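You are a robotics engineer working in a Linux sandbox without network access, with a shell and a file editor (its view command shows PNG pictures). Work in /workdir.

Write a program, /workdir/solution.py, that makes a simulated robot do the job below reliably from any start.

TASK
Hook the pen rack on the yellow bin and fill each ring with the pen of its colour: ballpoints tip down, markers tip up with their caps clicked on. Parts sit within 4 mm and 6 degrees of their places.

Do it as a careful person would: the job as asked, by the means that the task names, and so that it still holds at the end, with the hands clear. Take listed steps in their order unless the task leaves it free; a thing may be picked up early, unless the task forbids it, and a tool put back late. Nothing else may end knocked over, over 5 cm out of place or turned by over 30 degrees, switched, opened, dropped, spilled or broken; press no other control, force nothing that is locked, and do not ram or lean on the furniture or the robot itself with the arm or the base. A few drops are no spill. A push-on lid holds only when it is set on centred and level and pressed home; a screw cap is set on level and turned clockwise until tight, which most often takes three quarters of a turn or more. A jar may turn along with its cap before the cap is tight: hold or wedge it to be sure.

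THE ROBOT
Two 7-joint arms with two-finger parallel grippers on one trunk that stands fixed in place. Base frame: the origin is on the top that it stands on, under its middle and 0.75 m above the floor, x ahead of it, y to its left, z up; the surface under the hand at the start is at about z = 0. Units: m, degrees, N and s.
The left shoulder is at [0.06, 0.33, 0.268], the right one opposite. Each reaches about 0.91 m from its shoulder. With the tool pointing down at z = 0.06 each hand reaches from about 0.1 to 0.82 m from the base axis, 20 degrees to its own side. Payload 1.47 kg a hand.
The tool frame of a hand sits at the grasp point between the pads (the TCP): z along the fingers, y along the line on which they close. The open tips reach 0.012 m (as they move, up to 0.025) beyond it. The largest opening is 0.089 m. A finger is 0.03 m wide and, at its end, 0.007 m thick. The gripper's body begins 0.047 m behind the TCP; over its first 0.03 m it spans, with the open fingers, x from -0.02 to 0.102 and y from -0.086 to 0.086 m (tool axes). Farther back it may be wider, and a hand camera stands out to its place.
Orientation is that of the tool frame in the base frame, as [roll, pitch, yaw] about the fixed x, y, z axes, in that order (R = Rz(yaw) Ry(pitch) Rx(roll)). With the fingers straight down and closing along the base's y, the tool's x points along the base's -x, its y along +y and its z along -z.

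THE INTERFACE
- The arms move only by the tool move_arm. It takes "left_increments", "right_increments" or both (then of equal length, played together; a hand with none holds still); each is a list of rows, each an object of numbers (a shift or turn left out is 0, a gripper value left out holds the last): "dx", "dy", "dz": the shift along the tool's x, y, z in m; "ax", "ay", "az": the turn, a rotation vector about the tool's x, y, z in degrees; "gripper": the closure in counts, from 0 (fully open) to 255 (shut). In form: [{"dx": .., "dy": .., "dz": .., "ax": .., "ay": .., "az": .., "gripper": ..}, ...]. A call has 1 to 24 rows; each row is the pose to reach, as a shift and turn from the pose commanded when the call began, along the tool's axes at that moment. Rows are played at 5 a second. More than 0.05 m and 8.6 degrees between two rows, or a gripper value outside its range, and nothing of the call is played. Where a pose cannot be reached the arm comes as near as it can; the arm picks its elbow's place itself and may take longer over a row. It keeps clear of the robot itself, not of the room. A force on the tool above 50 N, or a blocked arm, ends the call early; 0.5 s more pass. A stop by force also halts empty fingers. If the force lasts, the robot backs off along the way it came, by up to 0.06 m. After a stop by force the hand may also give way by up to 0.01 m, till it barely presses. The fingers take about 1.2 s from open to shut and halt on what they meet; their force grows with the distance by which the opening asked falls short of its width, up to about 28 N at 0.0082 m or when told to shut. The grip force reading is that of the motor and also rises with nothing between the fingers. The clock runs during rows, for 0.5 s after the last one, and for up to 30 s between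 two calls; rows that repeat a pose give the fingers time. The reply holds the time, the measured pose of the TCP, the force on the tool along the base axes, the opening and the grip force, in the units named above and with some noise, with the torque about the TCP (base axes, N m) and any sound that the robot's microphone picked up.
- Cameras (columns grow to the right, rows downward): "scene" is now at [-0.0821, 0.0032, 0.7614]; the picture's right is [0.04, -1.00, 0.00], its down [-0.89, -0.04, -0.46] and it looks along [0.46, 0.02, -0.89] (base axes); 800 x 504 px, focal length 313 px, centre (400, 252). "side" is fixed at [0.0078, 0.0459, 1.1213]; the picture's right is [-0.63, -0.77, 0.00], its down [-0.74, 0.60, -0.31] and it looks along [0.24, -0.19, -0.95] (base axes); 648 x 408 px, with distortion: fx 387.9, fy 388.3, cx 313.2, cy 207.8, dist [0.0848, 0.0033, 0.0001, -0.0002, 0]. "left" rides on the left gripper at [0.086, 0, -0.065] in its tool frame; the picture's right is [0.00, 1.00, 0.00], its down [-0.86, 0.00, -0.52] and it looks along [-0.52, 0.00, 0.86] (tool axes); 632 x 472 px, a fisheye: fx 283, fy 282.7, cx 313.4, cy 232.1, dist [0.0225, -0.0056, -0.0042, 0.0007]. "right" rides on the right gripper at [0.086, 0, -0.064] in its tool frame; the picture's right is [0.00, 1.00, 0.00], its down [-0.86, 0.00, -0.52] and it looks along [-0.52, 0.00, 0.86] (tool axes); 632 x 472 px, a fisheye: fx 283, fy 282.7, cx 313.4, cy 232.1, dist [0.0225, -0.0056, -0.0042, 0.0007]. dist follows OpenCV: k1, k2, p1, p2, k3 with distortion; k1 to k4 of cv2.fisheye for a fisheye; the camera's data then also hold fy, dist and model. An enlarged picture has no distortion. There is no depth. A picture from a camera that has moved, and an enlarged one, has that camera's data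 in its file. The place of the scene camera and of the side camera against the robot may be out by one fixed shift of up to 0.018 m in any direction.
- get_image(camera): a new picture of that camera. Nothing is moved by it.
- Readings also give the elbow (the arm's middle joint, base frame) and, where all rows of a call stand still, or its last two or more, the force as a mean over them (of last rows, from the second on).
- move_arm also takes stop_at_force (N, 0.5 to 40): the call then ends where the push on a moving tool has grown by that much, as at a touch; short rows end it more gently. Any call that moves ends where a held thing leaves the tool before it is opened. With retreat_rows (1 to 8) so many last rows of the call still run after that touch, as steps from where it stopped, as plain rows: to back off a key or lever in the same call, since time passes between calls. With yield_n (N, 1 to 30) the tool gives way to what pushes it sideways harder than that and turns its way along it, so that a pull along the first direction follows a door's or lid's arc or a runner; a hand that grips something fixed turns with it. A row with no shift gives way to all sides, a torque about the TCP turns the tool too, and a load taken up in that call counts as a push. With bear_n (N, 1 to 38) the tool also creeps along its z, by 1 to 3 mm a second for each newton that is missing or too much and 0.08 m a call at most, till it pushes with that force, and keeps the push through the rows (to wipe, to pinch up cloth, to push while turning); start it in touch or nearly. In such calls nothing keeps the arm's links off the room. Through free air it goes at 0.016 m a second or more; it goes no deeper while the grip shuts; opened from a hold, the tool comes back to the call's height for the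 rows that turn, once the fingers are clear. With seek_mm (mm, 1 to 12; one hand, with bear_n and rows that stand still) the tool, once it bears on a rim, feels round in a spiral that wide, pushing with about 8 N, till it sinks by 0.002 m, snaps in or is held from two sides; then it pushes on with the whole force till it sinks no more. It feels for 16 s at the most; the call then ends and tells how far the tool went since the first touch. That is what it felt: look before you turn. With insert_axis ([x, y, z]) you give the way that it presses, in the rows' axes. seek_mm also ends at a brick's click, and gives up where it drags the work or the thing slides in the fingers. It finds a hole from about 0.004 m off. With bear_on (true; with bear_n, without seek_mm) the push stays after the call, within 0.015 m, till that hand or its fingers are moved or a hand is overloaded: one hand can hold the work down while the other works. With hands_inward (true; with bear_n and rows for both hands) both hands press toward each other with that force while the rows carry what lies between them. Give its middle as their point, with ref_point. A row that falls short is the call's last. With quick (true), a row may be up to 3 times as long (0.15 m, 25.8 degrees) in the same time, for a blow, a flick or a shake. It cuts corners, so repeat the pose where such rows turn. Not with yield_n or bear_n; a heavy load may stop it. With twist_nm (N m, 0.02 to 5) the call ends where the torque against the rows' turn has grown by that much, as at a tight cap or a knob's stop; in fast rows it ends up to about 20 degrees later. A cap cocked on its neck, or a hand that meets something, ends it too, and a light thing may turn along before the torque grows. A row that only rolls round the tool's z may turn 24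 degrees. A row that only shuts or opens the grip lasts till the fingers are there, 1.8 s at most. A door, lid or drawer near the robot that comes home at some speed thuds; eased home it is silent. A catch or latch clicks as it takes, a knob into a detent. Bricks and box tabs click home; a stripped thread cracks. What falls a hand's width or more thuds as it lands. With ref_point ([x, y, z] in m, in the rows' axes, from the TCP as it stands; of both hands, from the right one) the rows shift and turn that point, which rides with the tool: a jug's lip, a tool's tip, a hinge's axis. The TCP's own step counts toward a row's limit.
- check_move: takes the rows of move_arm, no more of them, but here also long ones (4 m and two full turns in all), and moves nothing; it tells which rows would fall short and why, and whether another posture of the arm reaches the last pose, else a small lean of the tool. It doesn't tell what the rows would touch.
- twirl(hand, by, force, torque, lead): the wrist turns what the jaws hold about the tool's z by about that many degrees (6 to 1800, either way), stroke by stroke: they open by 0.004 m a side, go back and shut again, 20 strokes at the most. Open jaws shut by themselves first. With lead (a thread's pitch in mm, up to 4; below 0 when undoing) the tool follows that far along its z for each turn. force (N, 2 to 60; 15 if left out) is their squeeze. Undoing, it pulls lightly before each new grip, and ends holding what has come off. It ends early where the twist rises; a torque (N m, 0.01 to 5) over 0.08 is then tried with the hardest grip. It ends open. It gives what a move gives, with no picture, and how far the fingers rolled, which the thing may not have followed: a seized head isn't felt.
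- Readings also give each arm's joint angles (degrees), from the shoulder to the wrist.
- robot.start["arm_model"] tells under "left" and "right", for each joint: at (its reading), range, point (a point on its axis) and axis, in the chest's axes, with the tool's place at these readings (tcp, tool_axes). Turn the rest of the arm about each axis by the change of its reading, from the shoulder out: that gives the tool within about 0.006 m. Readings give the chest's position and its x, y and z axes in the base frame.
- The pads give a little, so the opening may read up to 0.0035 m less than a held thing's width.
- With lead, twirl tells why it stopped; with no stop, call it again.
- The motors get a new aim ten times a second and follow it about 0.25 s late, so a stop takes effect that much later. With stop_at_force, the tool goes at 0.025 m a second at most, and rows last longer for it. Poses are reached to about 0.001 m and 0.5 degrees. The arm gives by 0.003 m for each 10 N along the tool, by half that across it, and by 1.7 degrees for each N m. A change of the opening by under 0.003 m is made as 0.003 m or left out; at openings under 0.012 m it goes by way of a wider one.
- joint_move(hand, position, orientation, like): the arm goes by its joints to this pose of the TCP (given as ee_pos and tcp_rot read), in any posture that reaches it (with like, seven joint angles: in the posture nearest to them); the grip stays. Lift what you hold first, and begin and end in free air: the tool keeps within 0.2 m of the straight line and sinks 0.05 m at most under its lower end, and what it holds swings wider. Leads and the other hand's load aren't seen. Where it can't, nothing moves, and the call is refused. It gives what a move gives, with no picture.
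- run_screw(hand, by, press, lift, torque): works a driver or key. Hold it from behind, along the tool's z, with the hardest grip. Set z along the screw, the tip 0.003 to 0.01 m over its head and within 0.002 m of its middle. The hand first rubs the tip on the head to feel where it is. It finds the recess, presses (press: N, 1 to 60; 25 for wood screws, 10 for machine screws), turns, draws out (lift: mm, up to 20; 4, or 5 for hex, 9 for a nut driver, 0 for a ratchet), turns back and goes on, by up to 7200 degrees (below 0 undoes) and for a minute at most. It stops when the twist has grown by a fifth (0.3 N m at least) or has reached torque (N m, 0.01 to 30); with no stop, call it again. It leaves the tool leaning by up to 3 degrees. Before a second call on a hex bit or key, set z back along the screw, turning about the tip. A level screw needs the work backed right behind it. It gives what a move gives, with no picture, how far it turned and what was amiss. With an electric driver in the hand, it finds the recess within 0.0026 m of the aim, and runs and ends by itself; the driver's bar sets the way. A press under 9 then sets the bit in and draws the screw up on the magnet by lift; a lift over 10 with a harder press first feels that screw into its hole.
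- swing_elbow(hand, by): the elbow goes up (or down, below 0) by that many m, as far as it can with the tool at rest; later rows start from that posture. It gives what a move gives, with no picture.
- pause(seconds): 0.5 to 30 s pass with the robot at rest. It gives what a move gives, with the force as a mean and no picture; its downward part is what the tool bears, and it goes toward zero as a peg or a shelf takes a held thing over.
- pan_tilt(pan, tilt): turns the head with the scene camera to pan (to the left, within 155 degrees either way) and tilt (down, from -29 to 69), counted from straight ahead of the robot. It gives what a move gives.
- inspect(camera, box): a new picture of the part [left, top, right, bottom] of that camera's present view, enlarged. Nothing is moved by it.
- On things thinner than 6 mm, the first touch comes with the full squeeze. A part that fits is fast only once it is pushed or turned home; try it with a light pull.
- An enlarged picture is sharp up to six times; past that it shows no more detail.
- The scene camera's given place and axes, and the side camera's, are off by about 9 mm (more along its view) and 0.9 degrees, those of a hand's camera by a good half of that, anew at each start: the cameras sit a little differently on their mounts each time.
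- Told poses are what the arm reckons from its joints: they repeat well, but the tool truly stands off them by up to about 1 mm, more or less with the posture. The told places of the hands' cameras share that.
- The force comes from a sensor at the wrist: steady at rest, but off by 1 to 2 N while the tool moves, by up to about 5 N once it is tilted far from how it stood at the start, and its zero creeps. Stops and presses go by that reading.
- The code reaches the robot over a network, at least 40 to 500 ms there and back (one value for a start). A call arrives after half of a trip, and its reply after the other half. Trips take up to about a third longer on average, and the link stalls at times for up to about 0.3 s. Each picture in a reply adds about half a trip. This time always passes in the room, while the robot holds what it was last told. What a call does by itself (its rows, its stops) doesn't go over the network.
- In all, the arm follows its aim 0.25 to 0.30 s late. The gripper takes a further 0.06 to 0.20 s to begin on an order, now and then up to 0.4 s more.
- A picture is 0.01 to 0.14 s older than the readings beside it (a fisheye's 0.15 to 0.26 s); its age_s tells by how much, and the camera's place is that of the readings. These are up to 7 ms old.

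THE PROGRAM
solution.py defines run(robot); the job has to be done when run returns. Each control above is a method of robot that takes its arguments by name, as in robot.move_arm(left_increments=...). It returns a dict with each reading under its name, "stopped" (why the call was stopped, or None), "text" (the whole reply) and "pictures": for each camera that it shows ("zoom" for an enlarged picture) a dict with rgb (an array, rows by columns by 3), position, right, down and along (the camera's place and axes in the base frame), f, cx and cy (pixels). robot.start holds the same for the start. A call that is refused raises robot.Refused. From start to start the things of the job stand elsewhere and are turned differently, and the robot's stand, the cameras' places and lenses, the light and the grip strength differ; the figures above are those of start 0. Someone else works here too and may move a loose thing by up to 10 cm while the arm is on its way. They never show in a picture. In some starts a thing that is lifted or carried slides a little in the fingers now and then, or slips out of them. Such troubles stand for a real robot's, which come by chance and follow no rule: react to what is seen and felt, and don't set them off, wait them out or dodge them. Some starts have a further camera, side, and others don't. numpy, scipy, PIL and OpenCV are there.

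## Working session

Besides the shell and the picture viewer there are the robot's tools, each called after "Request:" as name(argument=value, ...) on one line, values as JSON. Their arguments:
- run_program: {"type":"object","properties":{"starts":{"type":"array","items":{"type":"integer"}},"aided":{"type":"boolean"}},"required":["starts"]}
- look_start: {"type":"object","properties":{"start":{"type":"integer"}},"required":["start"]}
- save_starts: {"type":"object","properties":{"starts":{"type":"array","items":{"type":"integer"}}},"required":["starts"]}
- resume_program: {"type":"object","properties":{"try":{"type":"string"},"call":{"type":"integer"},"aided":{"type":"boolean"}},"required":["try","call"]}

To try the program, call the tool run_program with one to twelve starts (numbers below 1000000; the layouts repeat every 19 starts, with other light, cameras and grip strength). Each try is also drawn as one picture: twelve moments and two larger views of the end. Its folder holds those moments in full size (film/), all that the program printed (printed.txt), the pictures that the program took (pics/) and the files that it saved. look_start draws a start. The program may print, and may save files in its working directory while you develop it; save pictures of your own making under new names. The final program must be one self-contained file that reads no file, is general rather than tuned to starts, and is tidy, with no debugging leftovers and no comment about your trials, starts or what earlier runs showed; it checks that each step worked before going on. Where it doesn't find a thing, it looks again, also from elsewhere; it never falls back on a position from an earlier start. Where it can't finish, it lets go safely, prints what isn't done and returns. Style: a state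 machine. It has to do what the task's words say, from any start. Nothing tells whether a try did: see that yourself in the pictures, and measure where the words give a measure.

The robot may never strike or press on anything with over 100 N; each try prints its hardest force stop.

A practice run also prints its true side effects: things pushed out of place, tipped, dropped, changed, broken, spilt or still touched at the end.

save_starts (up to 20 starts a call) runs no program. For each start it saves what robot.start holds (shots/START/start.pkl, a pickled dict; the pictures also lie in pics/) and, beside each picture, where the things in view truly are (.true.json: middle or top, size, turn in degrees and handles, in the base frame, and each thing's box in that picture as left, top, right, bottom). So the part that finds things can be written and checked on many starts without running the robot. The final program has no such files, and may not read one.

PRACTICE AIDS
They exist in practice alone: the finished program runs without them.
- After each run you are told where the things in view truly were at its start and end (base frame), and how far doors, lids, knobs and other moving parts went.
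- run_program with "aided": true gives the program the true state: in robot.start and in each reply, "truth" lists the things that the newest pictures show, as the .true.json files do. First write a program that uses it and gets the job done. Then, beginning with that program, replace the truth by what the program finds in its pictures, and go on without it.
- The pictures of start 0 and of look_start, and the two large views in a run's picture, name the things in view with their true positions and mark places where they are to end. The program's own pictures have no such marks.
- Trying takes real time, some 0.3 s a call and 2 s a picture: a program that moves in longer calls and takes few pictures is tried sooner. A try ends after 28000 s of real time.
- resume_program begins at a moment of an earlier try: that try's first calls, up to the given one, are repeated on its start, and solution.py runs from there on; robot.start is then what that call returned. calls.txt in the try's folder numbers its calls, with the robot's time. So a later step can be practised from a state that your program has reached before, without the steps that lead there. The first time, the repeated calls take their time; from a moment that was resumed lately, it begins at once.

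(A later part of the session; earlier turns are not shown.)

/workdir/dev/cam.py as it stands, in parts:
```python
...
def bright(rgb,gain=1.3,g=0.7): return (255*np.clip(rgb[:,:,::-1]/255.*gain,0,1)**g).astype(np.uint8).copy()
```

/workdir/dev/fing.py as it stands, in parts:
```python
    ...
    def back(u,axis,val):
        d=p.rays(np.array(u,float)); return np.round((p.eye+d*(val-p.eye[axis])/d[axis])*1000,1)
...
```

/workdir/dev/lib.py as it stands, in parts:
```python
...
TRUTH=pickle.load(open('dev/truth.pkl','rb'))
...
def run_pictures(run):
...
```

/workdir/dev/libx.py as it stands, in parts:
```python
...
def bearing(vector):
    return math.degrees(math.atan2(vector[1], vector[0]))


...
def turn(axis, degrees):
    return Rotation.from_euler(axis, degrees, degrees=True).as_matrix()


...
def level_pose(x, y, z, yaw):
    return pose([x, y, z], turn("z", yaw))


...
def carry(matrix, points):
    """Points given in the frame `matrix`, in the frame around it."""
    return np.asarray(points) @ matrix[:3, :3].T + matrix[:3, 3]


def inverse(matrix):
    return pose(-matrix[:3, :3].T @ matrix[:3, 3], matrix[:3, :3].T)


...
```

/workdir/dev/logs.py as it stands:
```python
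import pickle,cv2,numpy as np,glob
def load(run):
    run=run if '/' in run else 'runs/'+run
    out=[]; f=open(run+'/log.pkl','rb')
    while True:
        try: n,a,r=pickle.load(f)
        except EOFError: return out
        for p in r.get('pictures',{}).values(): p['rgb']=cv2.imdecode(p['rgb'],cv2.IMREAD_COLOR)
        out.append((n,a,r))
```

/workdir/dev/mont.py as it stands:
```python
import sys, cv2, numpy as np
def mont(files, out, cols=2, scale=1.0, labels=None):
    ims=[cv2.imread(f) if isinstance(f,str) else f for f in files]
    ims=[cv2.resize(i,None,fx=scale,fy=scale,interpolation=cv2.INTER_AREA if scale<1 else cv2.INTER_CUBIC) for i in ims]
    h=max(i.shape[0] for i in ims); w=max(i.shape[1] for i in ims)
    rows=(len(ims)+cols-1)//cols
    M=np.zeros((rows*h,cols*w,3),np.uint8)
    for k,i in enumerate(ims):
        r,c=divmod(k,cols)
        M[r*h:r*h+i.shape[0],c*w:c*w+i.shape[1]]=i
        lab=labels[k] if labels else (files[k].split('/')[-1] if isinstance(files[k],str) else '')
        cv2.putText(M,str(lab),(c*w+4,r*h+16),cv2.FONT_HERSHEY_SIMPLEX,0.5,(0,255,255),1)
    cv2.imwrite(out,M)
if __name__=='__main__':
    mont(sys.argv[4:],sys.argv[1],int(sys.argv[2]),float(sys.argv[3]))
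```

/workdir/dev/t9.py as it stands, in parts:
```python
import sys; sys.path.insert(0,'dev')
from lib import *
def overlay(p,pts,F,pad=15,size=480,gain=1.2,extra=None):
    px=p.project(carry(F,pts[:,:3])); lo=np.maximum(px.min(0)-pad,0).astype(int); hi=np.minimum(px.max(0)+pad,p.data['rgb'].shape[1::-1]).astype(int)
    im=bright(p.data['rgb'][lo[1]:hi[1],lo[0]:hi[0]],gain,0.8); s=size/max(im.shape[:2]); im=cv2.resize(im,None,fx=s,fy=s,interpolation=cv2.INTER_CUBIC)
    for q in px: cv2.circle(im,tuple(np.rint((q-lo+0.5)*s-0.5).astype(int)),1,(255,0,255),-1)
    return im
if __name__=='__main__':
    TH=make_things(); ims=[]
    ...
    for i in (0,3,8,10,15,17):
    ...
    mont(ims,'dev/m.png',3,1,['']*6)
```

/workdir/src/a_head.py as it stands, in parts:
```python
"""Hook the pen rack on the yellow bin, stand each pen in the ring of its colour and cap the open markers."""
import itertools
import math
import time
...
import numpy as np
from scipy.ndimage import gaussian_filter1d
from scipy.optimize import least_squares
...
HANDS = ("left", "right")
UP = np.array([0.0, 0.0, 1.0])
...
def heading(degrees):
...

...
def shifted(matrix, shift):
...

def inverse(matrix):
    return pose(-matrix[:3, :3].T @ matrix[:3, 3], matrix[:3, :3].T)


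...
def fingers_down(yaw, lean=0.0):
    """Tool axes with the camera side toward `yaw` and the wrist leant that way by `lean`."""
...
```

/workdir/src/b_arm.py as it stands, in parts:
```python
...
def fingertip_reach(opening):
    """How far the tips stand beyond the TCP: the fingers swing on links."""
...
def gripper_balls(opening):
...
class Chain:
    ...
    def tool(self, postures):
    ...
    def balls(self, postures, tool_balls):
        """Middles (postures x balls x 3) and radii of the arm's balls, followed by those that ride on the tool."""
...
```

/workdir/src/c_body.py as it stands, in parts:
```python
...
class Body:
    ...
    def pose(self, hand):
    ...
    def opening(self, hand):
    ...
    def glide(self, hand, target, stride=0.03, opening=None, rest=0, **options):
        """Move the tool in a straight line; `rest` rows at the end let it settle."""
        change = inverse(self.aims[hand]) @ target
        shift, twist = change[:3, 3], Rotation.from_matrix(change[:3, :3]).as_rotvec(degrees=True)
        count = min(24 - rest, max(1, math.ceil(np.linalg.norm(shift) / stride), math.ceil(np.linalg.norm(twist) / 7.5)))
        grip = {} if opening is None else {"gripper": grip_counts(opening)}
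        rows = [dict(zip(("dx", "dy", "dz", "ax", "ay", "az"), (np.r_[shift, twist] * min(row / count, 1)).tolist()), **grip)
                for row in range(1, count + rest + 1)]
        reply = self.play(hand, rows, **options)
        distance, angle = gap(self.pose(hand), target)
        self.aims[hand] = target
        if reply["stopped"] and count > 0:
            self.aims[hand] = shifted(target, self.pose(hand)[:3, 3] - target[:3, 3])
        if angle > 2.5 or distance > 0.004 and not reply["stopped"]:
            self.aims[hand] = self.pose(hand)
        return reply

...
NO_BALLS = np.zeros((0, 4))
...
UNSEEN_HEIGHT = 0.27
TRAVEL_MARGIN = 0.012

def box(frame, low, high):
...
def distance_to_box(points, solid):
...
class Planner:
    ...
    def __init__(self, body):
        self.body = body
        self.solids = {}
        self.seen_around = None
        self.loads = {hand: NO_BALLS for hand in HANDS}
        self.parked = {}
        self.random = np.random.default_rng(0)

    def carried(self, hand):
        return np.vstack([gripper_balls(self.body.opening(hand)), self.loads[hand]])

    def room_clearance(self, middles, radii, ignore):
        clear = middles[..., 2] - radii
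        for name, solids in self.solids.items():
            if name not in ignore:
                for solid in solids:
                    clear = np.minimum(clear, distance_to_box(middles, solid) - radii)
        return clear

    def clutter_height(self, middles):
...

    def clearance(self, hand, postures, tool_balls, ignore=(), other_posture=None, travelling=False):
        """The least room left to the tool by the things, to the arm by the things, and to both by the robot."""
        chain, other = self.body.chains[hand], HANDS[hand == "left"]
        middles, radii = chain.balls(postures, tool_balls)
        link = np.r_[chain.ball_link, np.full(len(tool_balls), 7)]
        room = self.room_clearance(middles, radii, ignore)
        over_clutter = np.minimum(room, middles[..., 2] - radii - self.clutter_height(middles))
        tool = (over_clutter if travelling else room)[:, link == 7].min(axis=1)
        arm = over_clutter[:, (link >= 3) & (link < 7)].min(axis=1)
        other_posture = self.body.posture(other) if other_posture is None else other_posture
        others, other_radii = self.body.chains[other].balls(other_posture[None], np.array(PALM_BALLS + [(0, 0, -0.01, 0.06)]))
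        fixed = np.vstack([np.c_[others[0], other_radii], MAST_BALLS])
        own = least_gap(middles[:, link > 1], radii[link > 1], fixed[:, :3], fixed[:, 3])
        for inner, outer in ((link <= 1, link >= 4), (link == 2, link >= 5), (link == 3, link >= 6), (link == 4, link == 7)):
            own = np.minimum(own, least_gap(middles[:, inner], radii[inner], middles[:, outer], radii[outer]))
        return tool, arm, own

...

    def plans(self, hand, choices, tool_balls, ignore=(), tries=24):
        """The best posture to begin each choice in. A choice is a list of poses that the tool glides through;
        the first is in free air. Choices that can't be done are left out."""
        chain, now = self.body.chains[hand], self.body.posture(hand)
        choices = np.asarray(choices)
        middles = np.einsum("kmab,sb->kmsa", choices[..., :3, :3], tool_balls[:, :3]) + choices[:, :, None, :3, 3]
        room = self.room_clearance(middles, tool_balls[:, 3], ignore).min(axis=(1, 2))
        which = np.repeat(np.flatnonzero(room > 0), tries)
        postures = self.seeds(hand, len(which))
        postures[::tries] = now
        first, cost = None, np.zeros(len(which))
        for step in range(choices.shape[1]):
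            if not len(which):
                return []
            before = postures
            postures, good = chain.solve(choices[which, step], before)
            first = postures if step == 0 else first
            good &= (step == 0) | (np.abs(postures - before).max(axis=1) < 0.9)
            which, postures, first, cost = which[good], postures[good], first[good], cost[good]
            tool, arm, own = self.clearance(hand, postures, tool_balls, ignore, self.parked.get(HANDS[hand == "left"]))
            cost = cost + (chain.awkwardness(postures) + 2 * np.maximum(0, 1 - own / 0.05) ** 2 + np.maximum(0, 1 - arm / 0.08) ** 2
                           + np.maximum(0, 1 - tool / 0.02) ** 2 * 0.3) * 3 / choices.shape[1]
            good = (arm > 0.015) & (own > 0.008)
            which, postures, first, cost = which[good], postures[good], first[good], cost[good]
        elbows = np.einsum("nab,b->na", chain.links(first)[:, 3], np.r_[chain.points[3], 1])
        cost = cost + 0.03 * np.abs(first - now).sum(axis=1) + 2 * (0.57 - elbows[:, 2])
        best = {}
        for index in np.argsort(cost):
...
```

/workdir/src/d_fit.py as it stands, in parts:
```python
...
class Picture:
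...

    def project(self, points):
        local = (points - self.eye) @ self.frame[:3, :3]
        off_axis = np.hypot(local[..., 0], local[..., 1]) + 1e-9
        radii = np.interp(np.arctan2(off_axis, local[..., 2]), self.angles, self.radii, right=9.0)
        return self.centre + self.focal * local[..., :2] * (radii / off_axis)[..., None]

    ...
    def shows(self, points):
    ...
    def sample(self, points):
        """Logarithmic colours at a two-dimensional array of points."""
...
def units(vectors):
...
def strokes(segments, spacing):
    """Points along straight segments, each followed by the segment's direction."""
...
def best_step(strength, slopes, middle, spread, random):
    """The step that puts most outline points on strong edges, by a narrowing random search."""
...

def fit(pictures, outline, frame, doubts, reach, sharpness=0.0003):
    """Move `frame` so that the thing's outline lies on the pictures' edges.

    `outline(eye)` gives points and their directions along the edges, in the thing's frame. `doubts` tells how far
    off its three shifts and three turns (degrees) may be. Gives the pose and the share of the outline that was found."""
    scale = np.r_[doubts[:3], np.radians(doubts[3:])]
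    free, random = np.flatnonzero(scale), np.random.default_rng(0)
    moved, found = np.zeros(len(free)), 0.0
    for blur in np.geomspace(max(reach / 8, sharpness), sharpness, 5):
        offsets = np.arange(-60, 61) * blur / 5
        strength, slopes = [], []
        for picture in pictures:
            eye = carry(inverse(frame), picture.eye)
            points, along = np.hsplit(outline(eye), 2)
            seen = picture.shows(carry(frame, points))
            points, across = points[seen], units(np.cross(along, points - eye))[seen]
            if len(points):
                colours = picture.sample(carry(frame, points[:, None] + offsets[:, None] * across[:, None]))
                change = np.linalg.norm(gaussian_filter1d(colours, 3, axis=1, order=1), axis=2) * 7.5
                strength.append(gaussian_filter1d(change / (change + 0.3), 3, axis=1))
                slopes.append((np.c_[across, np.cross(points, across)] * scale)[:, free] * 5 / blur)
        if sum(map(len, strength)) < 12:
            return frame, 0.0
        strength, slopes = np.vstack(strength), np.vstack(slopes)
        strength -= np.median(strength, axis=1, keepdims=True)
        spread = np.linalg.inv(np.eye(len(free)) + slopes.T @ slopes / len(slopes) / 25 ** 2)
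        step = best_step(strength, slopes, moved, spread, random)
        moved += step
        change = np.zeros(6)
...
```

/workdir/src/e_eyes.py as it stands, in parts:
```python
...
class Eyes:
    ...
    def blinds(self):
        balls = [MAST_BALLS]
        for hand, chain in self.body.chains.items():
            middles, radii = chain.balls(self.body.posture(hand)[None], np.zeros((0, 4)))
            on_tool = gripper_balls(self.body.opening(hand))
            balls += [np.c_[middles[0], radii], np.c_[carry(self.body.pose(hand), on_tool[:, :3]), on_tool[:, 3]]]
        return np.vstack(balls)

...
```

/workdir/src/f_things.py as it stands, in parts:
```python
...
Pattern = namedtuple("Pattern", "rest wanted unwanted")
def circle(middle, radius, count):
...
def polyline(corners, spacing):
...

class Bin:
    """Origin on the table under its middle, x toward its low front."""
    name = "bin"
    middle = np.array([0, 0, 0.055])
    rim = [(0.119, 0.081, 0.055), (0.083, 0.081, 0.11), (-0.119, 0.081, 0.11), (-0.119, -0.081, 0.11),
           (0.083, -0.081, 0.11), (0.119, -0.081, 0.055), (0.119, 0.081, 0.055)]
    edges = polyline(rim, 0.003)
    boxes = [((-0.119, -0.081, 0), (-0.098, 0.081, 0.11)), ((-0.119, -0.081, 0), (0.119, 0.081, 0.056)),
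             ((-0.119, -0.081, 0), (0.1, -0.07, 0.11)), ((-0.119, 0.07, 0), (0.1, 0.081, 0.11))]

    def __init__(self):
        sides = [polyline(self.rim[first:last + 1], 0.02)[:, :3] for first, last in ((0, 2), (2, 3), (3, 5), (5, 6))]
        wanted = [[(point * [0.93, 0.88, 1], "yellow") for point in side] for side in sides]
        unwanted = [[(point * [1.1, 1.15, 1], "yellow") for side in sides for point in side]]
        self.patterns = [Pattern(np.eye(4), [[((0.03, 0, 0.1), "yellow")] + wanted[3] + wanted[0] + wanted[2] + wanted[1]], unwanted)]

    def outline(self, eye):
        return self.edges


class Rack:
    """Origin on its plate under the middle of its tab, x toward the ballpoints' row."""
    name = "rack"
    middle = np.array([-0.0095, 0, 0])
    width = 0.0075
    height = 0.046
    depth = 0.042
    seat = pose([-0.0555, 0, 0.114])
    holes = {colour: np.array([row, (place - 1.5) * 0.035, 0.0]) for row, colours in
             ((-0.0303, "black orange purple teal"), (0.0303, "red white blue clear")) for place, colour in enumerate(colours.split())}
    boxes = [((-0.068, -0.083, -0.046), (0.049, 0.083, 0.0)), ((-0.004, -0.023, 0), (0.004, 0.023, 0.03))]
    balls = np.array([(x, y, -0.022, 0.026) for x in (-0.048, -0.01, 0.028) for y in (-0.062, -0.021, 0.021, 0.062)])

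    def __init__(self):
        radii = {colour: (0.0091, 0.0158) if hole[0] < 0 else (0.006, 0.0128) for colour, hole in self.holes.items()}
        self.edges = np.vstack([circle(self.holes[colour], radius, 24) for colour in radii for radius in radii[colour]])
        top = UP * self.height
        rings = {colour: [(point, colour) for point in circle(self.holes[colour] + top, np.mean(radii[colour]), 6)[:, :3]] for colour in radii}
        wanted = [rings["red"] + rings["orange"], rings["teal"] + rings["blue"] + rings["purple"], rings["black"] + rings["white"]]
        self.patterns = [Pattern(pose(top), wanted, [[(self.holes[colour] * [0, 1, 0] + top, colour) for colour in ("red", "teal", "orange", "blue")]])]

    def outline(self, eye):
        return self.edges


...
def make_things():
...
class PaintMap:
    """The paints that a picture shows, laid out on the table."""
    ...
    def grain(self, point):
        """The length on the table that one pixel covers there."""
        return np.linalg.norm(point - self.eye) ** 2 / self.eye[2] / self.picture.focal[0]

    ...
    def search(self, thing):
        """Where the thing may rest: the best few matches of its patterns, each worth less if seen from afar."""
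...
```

View /workdir/dev/m.png

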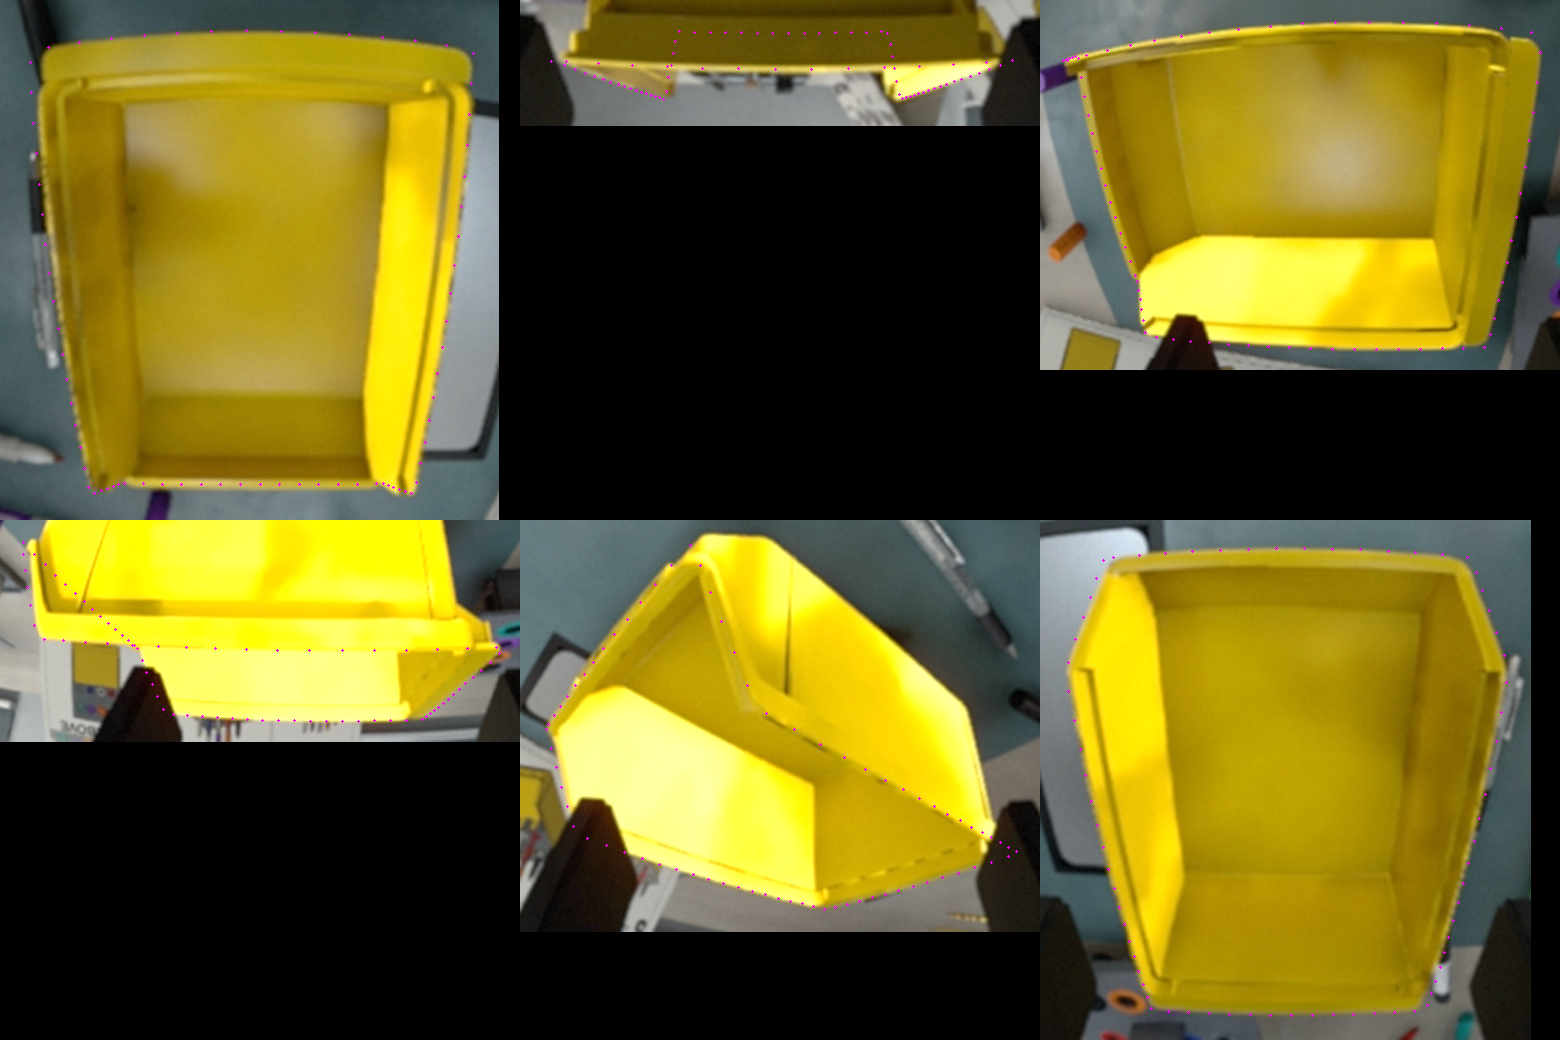

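```bash
cd /workdir; python3 - <<'E'
s=open('/workdir/src/d_fit.py').read()
s=s.replace('''        offsets = np.arange(-60, 61) * blur / 5
        strength, slopes = [], []
''','''        strength, slopes = [], []
''').replace('''            if len(points):
                colours = picture.sample(carry(frame, points[:, None] + offsets[:, None] * across[:, None]))
''','''            if len(points):
                pitch = np.maximum(blur, 0.8 * np.linalg.norm(points - eye, axis=1, keepdims=True) / picture.focal[0]) / 5
                colours = picture.sample(carry(frame, points[:, None] + np.arange(-60, 61)[:, None] * (pitch * across)[:, None]))
''').replace("[:, free] * 5 / blur)","[:, free] / pitch)")
open('/workdir/src/d_fit.py','w').write(s)
E
cat > dev/t10.py <<'E'
import sys; sys.path.insert(0,'dev')
from t9 import *
TH=make_things()
P=run_pictures('014_start1'); F=level_pose(0.381,-0.086,0,-89)
E={'left':([(0.07,0.081,0.11),(-0.09,0.081,0.11)],1,1),'right':([(0.07,-0.081,0.11),(-0.09,-0.081,0.11)],1,-1),'back':([(-0.119,0.065,0.11),(-0.119,-0.065,0.11)],0,-1),
'front':([(0.119,0.06,0.055),(0.119,-0.06,0.055)],0,1),
'baseL':([(0.07,0.072,0.0),(-0.09,0.072,0.0)],1,1),'baseR':([(0.07,-0.072,0.0),(-0.09,-0.072,0.0)],1,-1),'baseB':([(-0.1,0.06,0),(-0.1,-0.06,0)],0,-1),'baseF':([(0.09,0.06,0),(0.09,-0.06,0)],0,1)}
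def yellowness(p):
    c=p.colours; return ((c[...,0]+c[...,1])/2-c[...,2])
for n,(seg,ax,sg) in E.items():
    out=[]
    for p in P:
        pts=strokes([seg],0.004)[:,:3]; e=carry(inverse(F),p.eye); ok=p.shows(carry(F,pts))
        if ok.sum()<10: continue
        d=np.zeros(3); d[ax]=sg; offs=np.arange(-0.016,0.0161,0.0002)
        c=p.sample(carry(F,pts[ok][:,None]+offs[:,None]*d)); g=np.linalg.norm(gaussian_filter1d(c,3,axis=1,order=1),axis=2); g=np.median(g,0)
        y=np.median((c[...,0]+c[...,1])/2-c[...,2],0)
        if y[-1]>0.6 or y[0]<0.6: continue
        out.append((sg*(e[ax]-seg[0][ax])/(e[2]-seg[0][2]),abs(seg[0][ax])+offs[g.argmax()]))
    print(n,' '.join(f'{a:.2f}:{b*1000:.1f}' for a,b in sorted(out)))
E
python3 dev/t10.py
```

```text
left -6.12:81.0 -3.80:82.4 -2.88:81.0 -1.10:80.0 -0.92:80.0 -0.53:69.6 -0.49:80.2 -0.39:80.2 0.01:77.6 0.01:72.8
right -3.94:70.2 -0.92:77.4 -0.82:77.8 -0.55:77.6 -0.47:77.6 -0.41:77.0 0.02:81.0 0.02:79.0
back -3.06:111.2 -1.49:114.0 -1.36:115.0 -0.41:119.0 -0.32:116.8 -0.18:118.6
front -1.48:115.8 -1.47:118.6 -1.46:119.4 -0.86:119.8 -0.79:114.4 -0.68:115.0 0.07:111.0 0.21:116.8
baseL 0.04:74.2 0.04:67.4
baseR 0.04:75.4 0.04:79.0 0.50:73.8 0.94:72.4
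baseB 0.32:101.6 0.42:101.0 0.44:102.0 1.55:97.2
baseF 
```

```bash
cd /workdir; python3 - <<'E'
s=open('/workdir/src/f_things.py').read()
a=s.index('class Bin:'); b=s.index('class Rack:')
s=s[:a]+'''class Bin:
    """Origin on the table under its middle, x toward its low front."""
    name = "bin"
    middle = np.array([0, 0, 0.055])
    rims = [[(0.117, -0.076, 0.055), (0.117, 0.076, 0.055)], [(0.114, 0.079, 0.058), (0.083, 0.079, 0.11), (-0.1, 0.079, 0.11)],
            [(-0.119, 0.076, 0.107), (-0.119, -0.076, 0.107)], [(-0.1, -0.079, 0.11), (0.083, -0.079, 0.11), (0.114, -0.079, 0.058)]]
    foot = [(0.088, -0.073, 0), (0.088, 0.073, 0), (-0.101, 0.073, 0), (-0.101, -0.073, 0), (0.088, -0.073, 0)]
    boxes = [((-0.119, -0.081, 0), (-0.098, 0.081, 0.11)), ((-0.119, -0.081, 0), (0.119, 0.081, 0.056)),
             ((-0.119, -0.081, 0), (0.1, -0.07, 0.11)), ((-0.119, 0.07, 0), (0.1, 0.081, 0.11))]

    def __init__(self):
        self.walls = [(polyline(rim, 0.003), polyline(self.foot[side:side + 2], 0.003)) for side, rim in enumerate(self.rims)]
        rim = np.vstack([rim[::7, :3] for rim, _ in self.walls])
        inside = [((0.03, 0, 0.1), "yellow")] + [(point * [0.93, 0.88, 1], "yellow") for point in rim]
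        self.patterns = [Pattern(np.eye(4), [inside], [[(point * [1.1, 1.15, 1], "yellow") for point in rim]])]

    def outline(self, eye):
        """Of each wall, the rim or the foot: whichever stands out against the table."""
        return np.vstack([foot if np.cross(foot[0, 3:], rim[len(rim) // 2, :3] - foot[0, :3]) @ (eye - foot[0, :3]) > 0 else rim
                          for rim, foot in self.walls])


'''+s[b:]
open('/workdir/src/f_things.py','w').write(s)
E
cat > dev/t10.py <<'E'
import sys; sys.path.insert(0,'dev')
from t9 import *
TH=make_things(); B=TH['bin']
def rel(T,F): d=inverse(T)@F; return f"{d[0,3]*1000:5.1f} {d[1,3]*1000:5.1f} {bearing(d[:3,0]):6.1f}"
def locate(P,s):
    out=[]
    for flip in(0,180):
        F=s.pose@level_pose(0,0,0,flip)
        F,f=fit(P,B.outline,F,(0.02,0.02,0,0,0,6),0.04,0.0006); out.append((f,F))
    return out
P=run_pictures('014_start1'); T=level_pose(0.381,-0.086,0,-89)
for p in P:
    F,f=fit([p],B.outline,T@level_pose(0.004,-0.005,0,2),(0.01,0.01,0,0,0,3),0.02,0.0005); s=PaintMap(p).search(B)
    print(np.round(carry(inverse(T),p.eye),2),rel(T,F),round(f,2),'|',*([f'{s[0].match:.2f}',rel(T,s[0].pose)]+[f'| {f:.2f} {rel(T,F)}' for f,F in locate([p],s[0])] if s else []))
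for r in('013_start5','013_start17','013_start100','013_start102'):
    P=run_pictures(r); x,y,a=TRUTH[P[0].k%19]['bin']; T=level_pose(x,y,0,a)
    for Q in [P[:4]]+[[p] for p in P[:5]]:
        s=PaintMap(Q[0]).search(B)
        print(r,len(Q),Q[0].cam,*([f'{s[0].match:.2f}',rel(T,s[0].pose)]+[f'| {f:.2f} {rel(T,F)}' for f,F in locate(Q,s[0])] if s else []))
E
python3 dev/t10.py
```

```text
[-0.08  0.    0.31]  -0.6   1.4   -0.6 0.98 | 0.99   1.0   6.0   -3.0 | 0.98  -0.7   1.5   -0.6 | 0.67 -11.5   1.6  179.4
[-0.18  0.    0.26]  -0.0   1.3   -0.2 0.92 | 0.81  -7.0  -0.3   -7.0 | 0.91   0.0   1.3   -0.3 | 0.60  -1.8   1.2  179.6
[-0.3   0.    0.13]   4.0   2.9   -0.7 0.62 | 0.42 -139.3  18.6  -19.0 | 0.37 -81.7  -7.2  -20.1 | 0.59 -211.0  37.0  162.2
[-0.06 -0.08  0.26]  -1.3  -0.1   -0.5 0.95 | 0.98  -2.6   3.3   -3.0 | 0.98  -1.3   0.0   -0.5 | 0.76 -42.8   0.3  179.5
[-0.05  0.08  0.31]  -1.5   1.4   -0.6 0.97 | 1.00  -1.5   6.5   -3.0 | 0.98  -1.5   1.4   -0.6 | 0.70 -38.5   1.8  180.0
[-0.05 -0.22  0.16]   0.1   0.5   -0.4 0.79 | 0.57  -7.6 -27.0    1.0 | 0.79   0.1   0.5   -0.6 | 0.63 -69.9   1.0  179.4
[ 0.15 -0.17  0.2 ]  -0.1  -0.3   -0.1 0.95 | 0.71  -5.4  -9.8   -3.0 | 0.95  -0.1  -0.6   -0.1 | 0.63   7.0  -0.7  179.3
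[ 0.13 -0.    0.28]   0.4   1.3   -0.7 0.99 | 1.00  -4.9   5.2    1.0 | 0.99   0.3   1.3   -0.7 | 0.59   2.3   1.4  179.4
[-0.23 -0.08  0.29]  -0.2   0.0   -0.4 0.96 | 0.75  -3.2  -3.4   -3.0 | 0.95  -0.2  -0.1   -0.4 | 0.75  -8.2   0.1  179.5
[-0.22  0.08  0.29]   0.5   1.5   -0.4 0.93 | 0.79   0.0   3.3    1.0 | 0.94   0.6   1.6   -0.3 | 0.76  32.4   1.5  180.0
013_start5 4 left 0.99  -1.4  -4.7   -3.0 | 0.95   1.1  -1.4   -0.3 | 0.62   3.6  -1.0  179.3
013_start5 1 left 0.99  -1.4  -4.7   -3.0 | 0.98   4.9  -1.5   -0.1 | 0.71   1.6   2.6  179.2
013_start5 1 left 0.80  -0.6  -2.4    1.0 | 0.99   1.5  -1.1   -0.4 | 0.66   7.1  -1.0  179.4
013_start5 1 left 0.78   4.9  -4.0    1.0 | 0.99   0.1  -0.4    0.0 | 0.68 -42.2   0.8  178.3
013_start5 1 left 0.78   1.5  -5.0   -3.0 | 0.94  -0.2  -1.3   -0.5 | 0.78 -30.1  -1.1  179.3
013_start5 1 scene 0.69   2.7   3.6   -3.0 | 0.99   0.6   3.5    1.7 | 0.75   5.8   4.8 -176.8
013_start17 4 right 0.83  -8.5   0.1    4.0 | 0.93  -3.7   0.1   -0.2 | 0.67  -5.4  -0.1  179.7
013_start17 1 right 0.83  -8.5   0.1    4.0 | 0.93  -3.0   1.5   -0.3 | 0.83  -9.6   1.3 -179.7
013_start17 1 right 0.90  -9.5  -0.8   -0.0 | 0.92  -3.4  -0.1   -0.3 | 0.82  -5.0  -0.4 -180.0
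013_start17 1 right 0.97  -7.4  -7.2   -0.0 | 0.99  -4.3  -2.5   -0.5 | 0.76  -1.1  -2.5  179.5
013_start17 1 right 0.79  -6.2  -6.1   -0.0 | 0.98  -4.4  -1.9   -0.0 | 0.72   1.9  -1.8  179.9
013_start17 1 scene 0.70  -6.1  -0.3 -176.0 | 0.81  -3.5   9.2  179.4 | 0.98  12.9   8.9   -1.1
013_start100 4 left 1.00   5.1  -4.8   -3.0 | 0.92   1.9  -1.1   -0.5 | 0.62  -1.2  -0.5 -179.7
013_start100 1 left 1.00   5.1  -4.8   -3.0 | 0.98   5.6  -1.8   -0.1 | 0.70   0.2  -1.5  179.9
013_start100 1 left 0.81   2.3  -3.9   -7.0 | 0.98   2.6  -0.9   -0.4 | 0.64   7.7  -1.1  179.0
013_start100 1 left 0.78  -2.4  -0.3    1.0 | 0.99   0.8   0.1    0.1 | 0.66 -43.8   0.8  178.7
013_start100 1 left 0.78   6.1 -11.7   -3.0 | 0.97   2.5   0.3   -2.1 | 0.75 -31.3  -0.1  179.2
013_start100 1 scene 0.72   8.9  15.9    1.0 | 0.96   7.5   8.4   -0.3 | 0.73  15.1   8.5  179.1
013_start102 4 right 0.86  -5.0 -14.8    1.0 | 0.97  -1.4  -3.1   -0.1 | 0.65 -36.7  -3.3 -180.0
013_start102 1 right 0.86  -5.0 -14.8    1.0 | 0.97  -2.2  -4.2    0.1 | 0.70  -0.4  -3.9  179.9
013_start102 1 right 0.82  -5.1  -9.9    1.0 | 1.00  -0.8  -3.3   -0.0 | 0.67  -4.7  -3.2  180.0
013_start102 1 right 0.83  -2.1  -8.8   -3.0 | 0.97  -1.6  -3.3   -0.3 | 0.86 -24.2  -2.9 -179.7
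013_start102 1 right 0.80   3.9  -5.9    1.0 | 0.97  -0.3  -2.2    0.4 | 0.82 -35.8  -1.8 -179.6
013_start102 1 scene 0.78  13.4  -0.2   -3.0 | 1.00   9.9   1.2   -0.9 | 0.90   1.0   1.9  178.1
```

```bash
cd /workdir; cat > src/g_table.py <<'E'


# ---------------------------------------------------------------- what is known of the table

SPOTS = np.moveaxis(np.mgrid[-0.2:0.9:0.05, -0.9:0.95:0.05, :1][..., 0], 0, -1)


def tall_points(pictures):
    """Points on things that stand above the clutter, found where the rays to a feature in two pictures meet."""
    features, points = [], [np.zeros((0, 3))]
    for picture in pictures:
        keys, traits = cv2.SIFT_create(3000, contrastThreshold=0.012).detectAndCompute(cv2.cvtColor(picture.data["rgb"], cv2.COLOR_RGB2GRAY), None)
        if len(keys) > 10:
            features.append((picture, picture.rays(np.array([key.pt for key in keys])), units(np.sqrt(traits))))
    for (one, rays, traits), (other, other_rays, other_traits) in itertools.combinations(features, 2):
        base, likeness = other.eye - one.eye, traits @ other_traits.T
        likeness[np.abs(units(np.cross(rays, base)) @ other_rays.T) > 0.012] = 0
        best = likeness.argmax(axis=1)
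        runner_up, first = np.partition(likeness, -2, axis=1)[:, -2:].T
        across = np.cross(rays, other_rays[best])
        parallax = np.linalg.norm(across, axis=1) + 1e-9
        lengths = (np.cross(base, other_rays[best]) * across).sum(axis=1) / parallax ** 2
        met = one.eye + rays * lengths[:, None]
        good = (likeness.argmax(axis=0)[best] == np.arange(len(best))) & (first > 0.88) & (1 - first < 0.55 * (1 - runner_up))
        good &= (parallax > 0.06) & (lengths > 0.15) & (met[:, 2] > CLUTTER_HEIGHT) & (met[:, 2] < UNSEEN_HEIGHT + 0.03)
        points.append(met[good][one.shows(met[good]) & other.shows(met[good])])
    points = np.unique(np.round(np.vstack(points) / 0.01), axis=0) * 0.01
    return points[(np.linalg.norm(points[:, None] - points, axis=2) < 0.04).sum(axis=1) > 4]
E
cat > dev/t12.py <<'E'
import sys; sys.path.insert(0,'dev')
from lib import *
ims=[]
for r in('013_start5','013_start17','013_start100','013_start102'):
    P=run_pictures(r); t=time.time(); X=tall_points(P[:4]); print(len(X),time.time()-t)
    p=P[4]; im=bright(p.data['rgb'],1.2,0.8)
    for q,g in zip(p.project(X),p.project(X*[1,1,0])): cv2.circle(im,tuple(q.astype(int)),1,(0,0,255),-1); cv2.circle(im,tuple(g.astype(int)),1,(0,255,0),-1)
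    ims.append(im[:400,100:750])
mont(ims,'dev/m.png',2,1,['']*4)
L=pickle.load(open('runs/009_start1/log.pkl','rb'))
for l in L[:3]:
    p=l['pic']; s=l['read']; T=pose(s['left_ee_pos'],turn('xyz',s['left_tcp_rot']))@CAMERA_MOUNT
    print(l['tag'],l['cam'],{k:v for k,v in p.items() if k!='rgb'},p['rgb'].shape,np.round(T[:3,:3].T,3).tolist())
E
python3 dev/t12.py
```

```text
372 0.4262363910675049
400 0.5341057777404785
307 0.42146849632263184
518 0.5817198753356934
grasp left {'position': array([0.2654, 0.0076, 0.0929]), 'right': array([-0.9673, -0.2441, -0.0702]), 'down': array([-0.2443,  0.819 ,  0.5192]), 'along': array([-0.0693,  0.5194, -0.8517]), 'f': 334.3, 'cx': 311.8, 'cy': 284.9, 'age_s': 0.193} (632, 632, 3) [[-0.967, -0.243, -0.071], [-0.244, 0.82, 0.518], [-0.067, 0.519, -0.852]]
over left {'position': array([0.3629, 0.0763, 0.2805]), 'right': array([-0.8986,  0.4388,  0.0012]), 'down': array([ 0.2257,  0.4645, -0.8563]), 'along': array([-0.3763, -0.7692, -0.5165]), 'f': 334.3, 'cx': 311.8, 'cy': 284.9, 'age_s': 0.173} (632, 632, 3) [[-0.897, 0.442, 0.0], [0.228, 0.464, -0.856], [-0.378, -0.768, -0.517]]
over scene {'position': array([-0.0812,  0.0099,  0.7627]), 'right': array([ 0.1244, -0.9922,  0.    ]), 'down': array([-0.8725, -0.1094, -0.4761]), 'along': array([ 0.4724,  0.0592, -0.8794]), 'f': 1563.3, 'cx': 148.0, 'cy': 589.3, 'age_s': 0.039} (504, 800, 3) [[-0.897, 0.442, 0.0], [0.228, 0.464, -0.856], [-0.378, -0.768, -0.517]]
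```

View /workdir/dev/m.png

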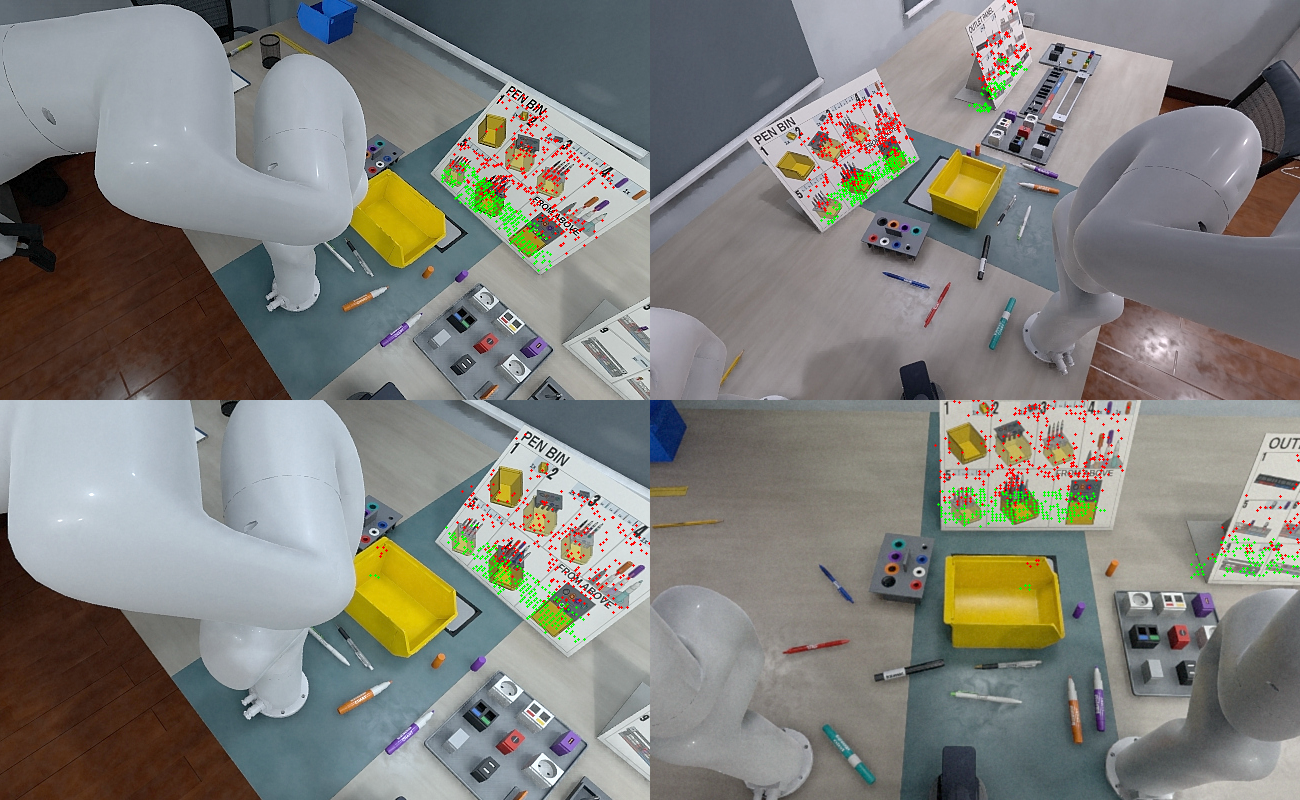

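```bash
cd /workdir; python3 - <<'E'
import re
p='/workdir/src/d_fit.py'; s=open(p).read()
a=s.index('def fit(')
s=s[:a]+'''def fit(pictures, outline, frame, doubts, reach, pivot=np.eye(4), sharpness=0.0003):
    """Move `frame` so that the thing's outline lies on the pictures' edges, looking `reach` far for them.

    `outline(eye)` gives points and their directions along the edges, in the thing's frame. `doubts` tells how far off
    the three shifts and three turns (degrees) of its `pivot` may be. Gives the pose and the share of the outline found."""
    scale = np.r_[doubts[:3], np.radians(doubts[3:])]
    free, random = np.flatnonzero(scale), np.random.default_rng(0)
    moved, found = np.zeros(len(free)), 0.0
    for blur in np.geomspace(max(reach / 8, sharpness), sharpness, 5):
        strength, slopes = [], []
        for picture in pictures:
            eye = carry(inverse(frame), picture.eye)
            points, along = np.hsplit(outline(eye), 2)
            seen = picture.shows(carry(frame, points))
            points, across = points[seen], units(np.cross(along, points - eye))[seen]
            if len(points):
                pitch = np.maximum(blur, 0.8 * np.linalg.norm(points - eye, axis=1, keepdims=True) / picture.focal[0]) / 5
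                colours = picture.sample(carry(frame, points[:, None] + np.arange(-60, 61)[:, None] * (pitch * across)[:, None]))
                change = np.linalg.norm(gaussian_filter1d(colours, 3, axis=1, order=1), axis=2) * 7.5
                strength.append(gaussian_filter1d(change / (change + 0.3), 3, axis=1))
                points, across = carry(inverse(pivot), points), across @ pivot[:3, :3]
                slopes.append((np.c_[across, np.cross(points, across)] * scale)[:, free] / pitch)
        if sum(map(len, strength)) < 12:
            return frame, 0.0
        strength, slopes = np.vstack(strength), np.vstack(slopes)
        strength -= np.median(strength, axis=1, keepdims=True)
        spread = np.linalg.inv(np.eye(len(free)) + slopes.T @ slopes / len(slopes) / 25 ** 2)
        step = best_step(strength, slopes, moved, spread, random)
        moved += step
        change = np.zeros(6)
        change[free] = step * scale[free]
        frame = frame @ pivot @ pose(change[:3], Rotation.from_rotvec(change[3:]).as_matrix()) @ inverse(pivot)
        columns = np.clip(np.rint(slopes @ step).astype(int) + 60, 0, 120)
        found = np.mean(strength[np.arange(len(columns)), columns] > 0.1)
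    return frame, found
'''
s=s.replace('''    def project(self, points):''','''    def behind(self, balls):
        """The same picture, knowing that these balls hide things too."""
        picture = copy.copy(self)
        picture.blinds = np.vstack([self.blinds, balls])
        return picture

    def project(self, points):''')
open(p,'w').write(s)
p='/workdir/src/a_head.py'; s=open(p).read()
s=s.replace("import itertools\n","import copy\nimport itertools\n").replace("import gaussian_filter1d","import gaussian_filter, gaussian_filter1d")
s=s.replace('''def inverse(matrix):''','''def carry_balls(matrix, balls):
    return np.c_[carry(matrix, balls[:, :3]), balls[:, 3]]


def inverse(matrix):''')
s+='''

def standing(point, azimuth):
    """A frame on the point with its x axis up and its z axis toward the azimuth."""
    return pose(point, turn("z", azimuth + 180) @ turn("y", -90))
'''
open(p,'w').write(s)
p='/workdir/src/e_eyes.py'; s=open(p).read()
s=s.replace('''            on_tool = gripper_balls(self.body.opening(hand))
            balls += [np.c_[middles[0], radii], np.c_[carry(self.body.pose(hand), on_tool[:, :3]), on_tool[:, 3]]]
''','''            balls += [np.c_[middles[0], radii], carry_balls(self.body.pose(hand), gripper_balls(self.body.opening(hand)))]
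''')
open(p,'w').write(s)
p='/workdir/src/c_body.py'; s=open(p).read()
s=s.replace('''if reply["stopped"] and count > 0:''','''if reply["stopped"]:''')
s=s.replace('''        self.seen_around = None
''','''        self.seen_around = None
        self.tall = None
''').replace('''        self.loads = {hand: NO_BALLS for hand in HANDS}
''','''        self.load = NO_BALLS
''').replace("self.loads[hand]])","self.load])")
s=s.replace('''    def room_clearance(self, middles, radii, ignore):
        clear = middles[..., 2] - radii
        for name, solids in self.solids.items():
            if name not in ignore:
                for solid in solids:
                    clear = np.minimum(clear, distance_to_box(middles, solid) - radii)
        return clear
''','''    def room_clearance(self, middles, radii):
        clear = middles[..., 2].copy()
        for solid in self.solids:
            clear = np.minimum(clear, distance_to_box(middles, solid))
        if self.tall is not None:
            aside = self.tall.query(middles[..., :2], distance_upper_bound=0.2)[0]
            clear = np.minimum(clear, np.hypot(aside, np.maximum(0, middles[..., 2] - UNSEEN_HEIGHT)) - TALL_MARGIN)
        return clear - radii

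    def room_for(self, paths, tool_balls):
        """The least room that each path (a list of the tool's poses) leaves to balls that ride on the tool."""
        paths = np.asarray(paths)
        middles = np.einsum("kmab,sb->kmsa", paths[..., :3, :3], tool_balls[:, :3]) + paths[:, :, None, :3, 3]
        return self.room_clearance(middles, tool_balls[:, 3]).min(axis=(1, 2))
''').replace("self.solids = {}","self.solids = []").replace("TRAVEL_MARGIN = 0.012","TALL_MARGIN = 0.02\nTRAVEL_MARGIN = 0.012")
s=s.replace("def clearance(self, hand, postures, tool_balls, ignore=(), other_posture=None","def clearance(self, hand, postures, tool_balls, other_posture=None").replace("self.room_clearance(middles, radii, ignore)","self.room_clearance(middles, radii)")
s=s.replace("def plans(self, hand, choices, tool_balls, ignore=(), tries=24):","def plans(self, hand, choices, tool_balls, tries=24):")
s=s.replace('''        middles = np.einsum("kmab,sb->kmsa", choices[..., :3, :3], tool_balls[:, :3]) + choices[:, :, None, :3, 3]
        room = self.room_clearance(middles, tool_balls[:, 3], ignore).min(axis=(1, 2))
        which = np.repeat(np.flatnonzero(room > 0), tries)
''','''        which = np.repeat(np.flatnonzero(self.room_for(choices, tool_balls) > 0), tries)
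''').replace("tool_balls, ignore, self.parked","tool_balls, self.parked")
open(p,'w').write(s)
E
cat >> src/g_table.py <<'E'


def lies_on(point, thing, place, margin):
    return any(distance_to_box(point, box(place, *corners)) < margin for corners in thing.boxes)


class Table:
    """Where the pictures have shown things to rest, and which parts of the table they have not shown well."""

    def __init__(self, things):
        self.things = things
        self.sightings = {name: [] for name in things}
        self.doubted = {name: [] for name in things}
        self.unseen = np.ones(SPOTS.shape[:2])

    def middle(self, name, sighting):
        return carry(sighting.pose, self.things[name].middle)

    def note(self, picture, names):
        """Search a picture for things; older sightings that it should have confirmed count less. Gives the new ones."""
        paint_map = PaintMap(picture)
        self.unseen[picture.shows(SPOTS) & (paint_map.grain(SPOTS) < 0.0025)] *= 0.3
        fresh = {name: paint_map.search(self.things[name]) for name in names}
        for name in names:
            for index, old in enumerate(self.sightings[name]):
                middle = self.middle(name, old)
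                if picture.shows(middle[None])[0] and paint_map.grain(middle) < old.grain:
                    self.sightings[name][index] = old._replace(worth=old.worth * 0.7)
            self.sightings[name] += fresh[name]
        return fresh

    def worth(self, name, sighting):
        return sighting.worth * 0.6 ** sum(np.linalg.norm(point - self.middle(name, sighting)) < 0.04 for point in self.doubted[name])

    def best(self, name, least):
        sightings = [sighting for sighting in self.sightings[name] if self.worth(name, sighting) >= least]
        return max(sightings, key=lambda sighting: self.worth(name, sighting), default=None)

    def doubt(self, name, sighting):
        self.doubted[name].append(self.middle(name, sighting))

    def vacate(self, thing, place):
        """Whatever else was seen where this thing lay was a mistake."""
        for name, sightings in self.sightings.items():
            self.sightings[name] = [sighting for sighting in sightings
                                    if name != thing.name and not lies_on(self.middle(name, sighting), thing, place, 0.015)]

    def forget(self, name):
        self.sightings[name], self.doubted[name] = [], []
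        self.unseen[:] = 1

    def next_to_see(self, focus):
        """The spot near the focus that has been seen least."""
        need = gaussian_filter(self.unseen, 1.5) * self.unseen * np.exp(-(np.linalg.norm(SPOTS - focus * [1, 1, 0], axis=2) / 0.4) ** 2)
        spot = SPOTS[np.unravel_index(need.argmax(), need.shape)]
        self.unseen[np.linalg.norm(SPOTS - spot, axis=2) < 0.12] *= 0.3
        return spot
E
python3 - <<'E'
p='/workdir/src/f_things.py'; s=open(p).read()
s=s.replace("np.linalg.norm(point - self.eye) ** 2 / self.eye[2]","((point - self.eye) ** 2).sum(axis=-1) / self.eye[2]")
open(p,'w').write(s)
E
cat > src/h_moves.py <<'E'


# ---------------------------------------------------------------- grips, and the paths that they take

# `tool` is the tool's pose in the thing's frame; grips of one `kind` hold the thing alike.
Grip = namedtuple("Grip", "kind tool cost")
OPEN_WIDER = 0.016
RELEASE_WIDER = 0.006
TIP_GAP = 0.0008
HOVER = 0.008
CAP_SEAT = 0.102


def is_cap(thing):
    return thing.name.endswith("cap")


def is_upright(place):
    return place[2, 0] > 0.7


def side_grip(thing, lean, roll):
    """Across a thing that lies on the table, the camera toward its upper end and the tips just off the table."""
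    axes = turn("x", roll) @ fingers_down(0, lean)
    lean, roll = math.radians(lean), math.radians(roll)
    corner = 0.011 * abs(math.sin(lean)) + 0.004 * (1 - math.cos(lean)) + (thing.radius + OPEN_WIDER / 2 + 0.007) * abs(math.sin(roll))
    depth = (thing.radius - TIP_GAP - corner) / -axes[2, 2]
    place = 0.025 if is_cap(thing) else 0.074 if thing.radius > 0.007 else 0.067
    return pose([place, 0, 0] + axes[:, 2] * (depth - fingertip_reach(thing.width)), axes)


def grips_for(thing, rest):
    if thing.name == "rack":
        return [Grip(yaw, pose([0, 0, 0.035], fingers_down(yaw)), 0) for yaw in (90, -90)]
    if is_upright(rest):
        return [Grip("top", inverse(standing((0, 0, 0), 0)) @ pose([0, 0, 0.047], fingers_down(yaw)), 0) for yaw in range(0, 360, 30)]
    rolls = (0, 4, -4, 9, -9) if thing.radius > 0.007 else (0, 4, -4)
    return [Grip(lean, side_grip(thing, lean, roll), (lean / 25) ** 2 * 0.6 + abs(roll) / 12) for lean in (0, 12, 22) for roll in rolls]


def pick_path(tool):
    """From the pose that looks at a thing down to the tool's pose on it."""
    level = pose(tool[:3, 3], fingers_down(bearing(tool[:3, 0])))
    return [shifted(level, UP * 0.13), shifted(tool, UP * 0.06), tool]


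def hook_path(seat, held):
    """The rack's poses from behind the bin to its seat, as poses of the tool."""
    return [seat @ pose(shift) @ inverse(held) for shift in ((-0.16, 0, 0.075), (-0.07, 0, 0.07), (0.006, 0, 0.065), (0, 0, 0))]


def ring_path(hole, azimuth, held):
    """The tool's poses: looking at the rack, near the ring, over it, with the pen home, and drawn back."""
    out = heading(azimuth)
    shifts = (0.11 * out + 0.04 * UP, 0.03 * out + 0.012 * UP, HOVER * UP, -Rack.depth * UP, 0.04 * out - 0.035 * UP)
    return [standing(hole + shift, azimuth) @ inverse(held) for shift in shifts]


def cap_path(marker, azimuth, held):
    """The tool's poses: high over a standing marker, just over its nib, and with the cap home."""
    return [standing(carry(marker, (place, 0, 0)), azimuth) @ inverse(held) for place in (0.2, 0.15, CAP_SEAT)]


def in_pads(planned, reached, rest):
    """The thing's pose in the tool's frame once the pads have centred it and squared it up."""
    miss = inverse(planned) @ reached
    pitch = Rotation.from_matrix(miss[:3, :3]).as_rotvec(degrees=True)[1]
    return inverse(planned @ pose(miss[:3, 3] * [1, 0, 1], turn("y", pitch))) @ rest
E
```

```text
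(no output)
```

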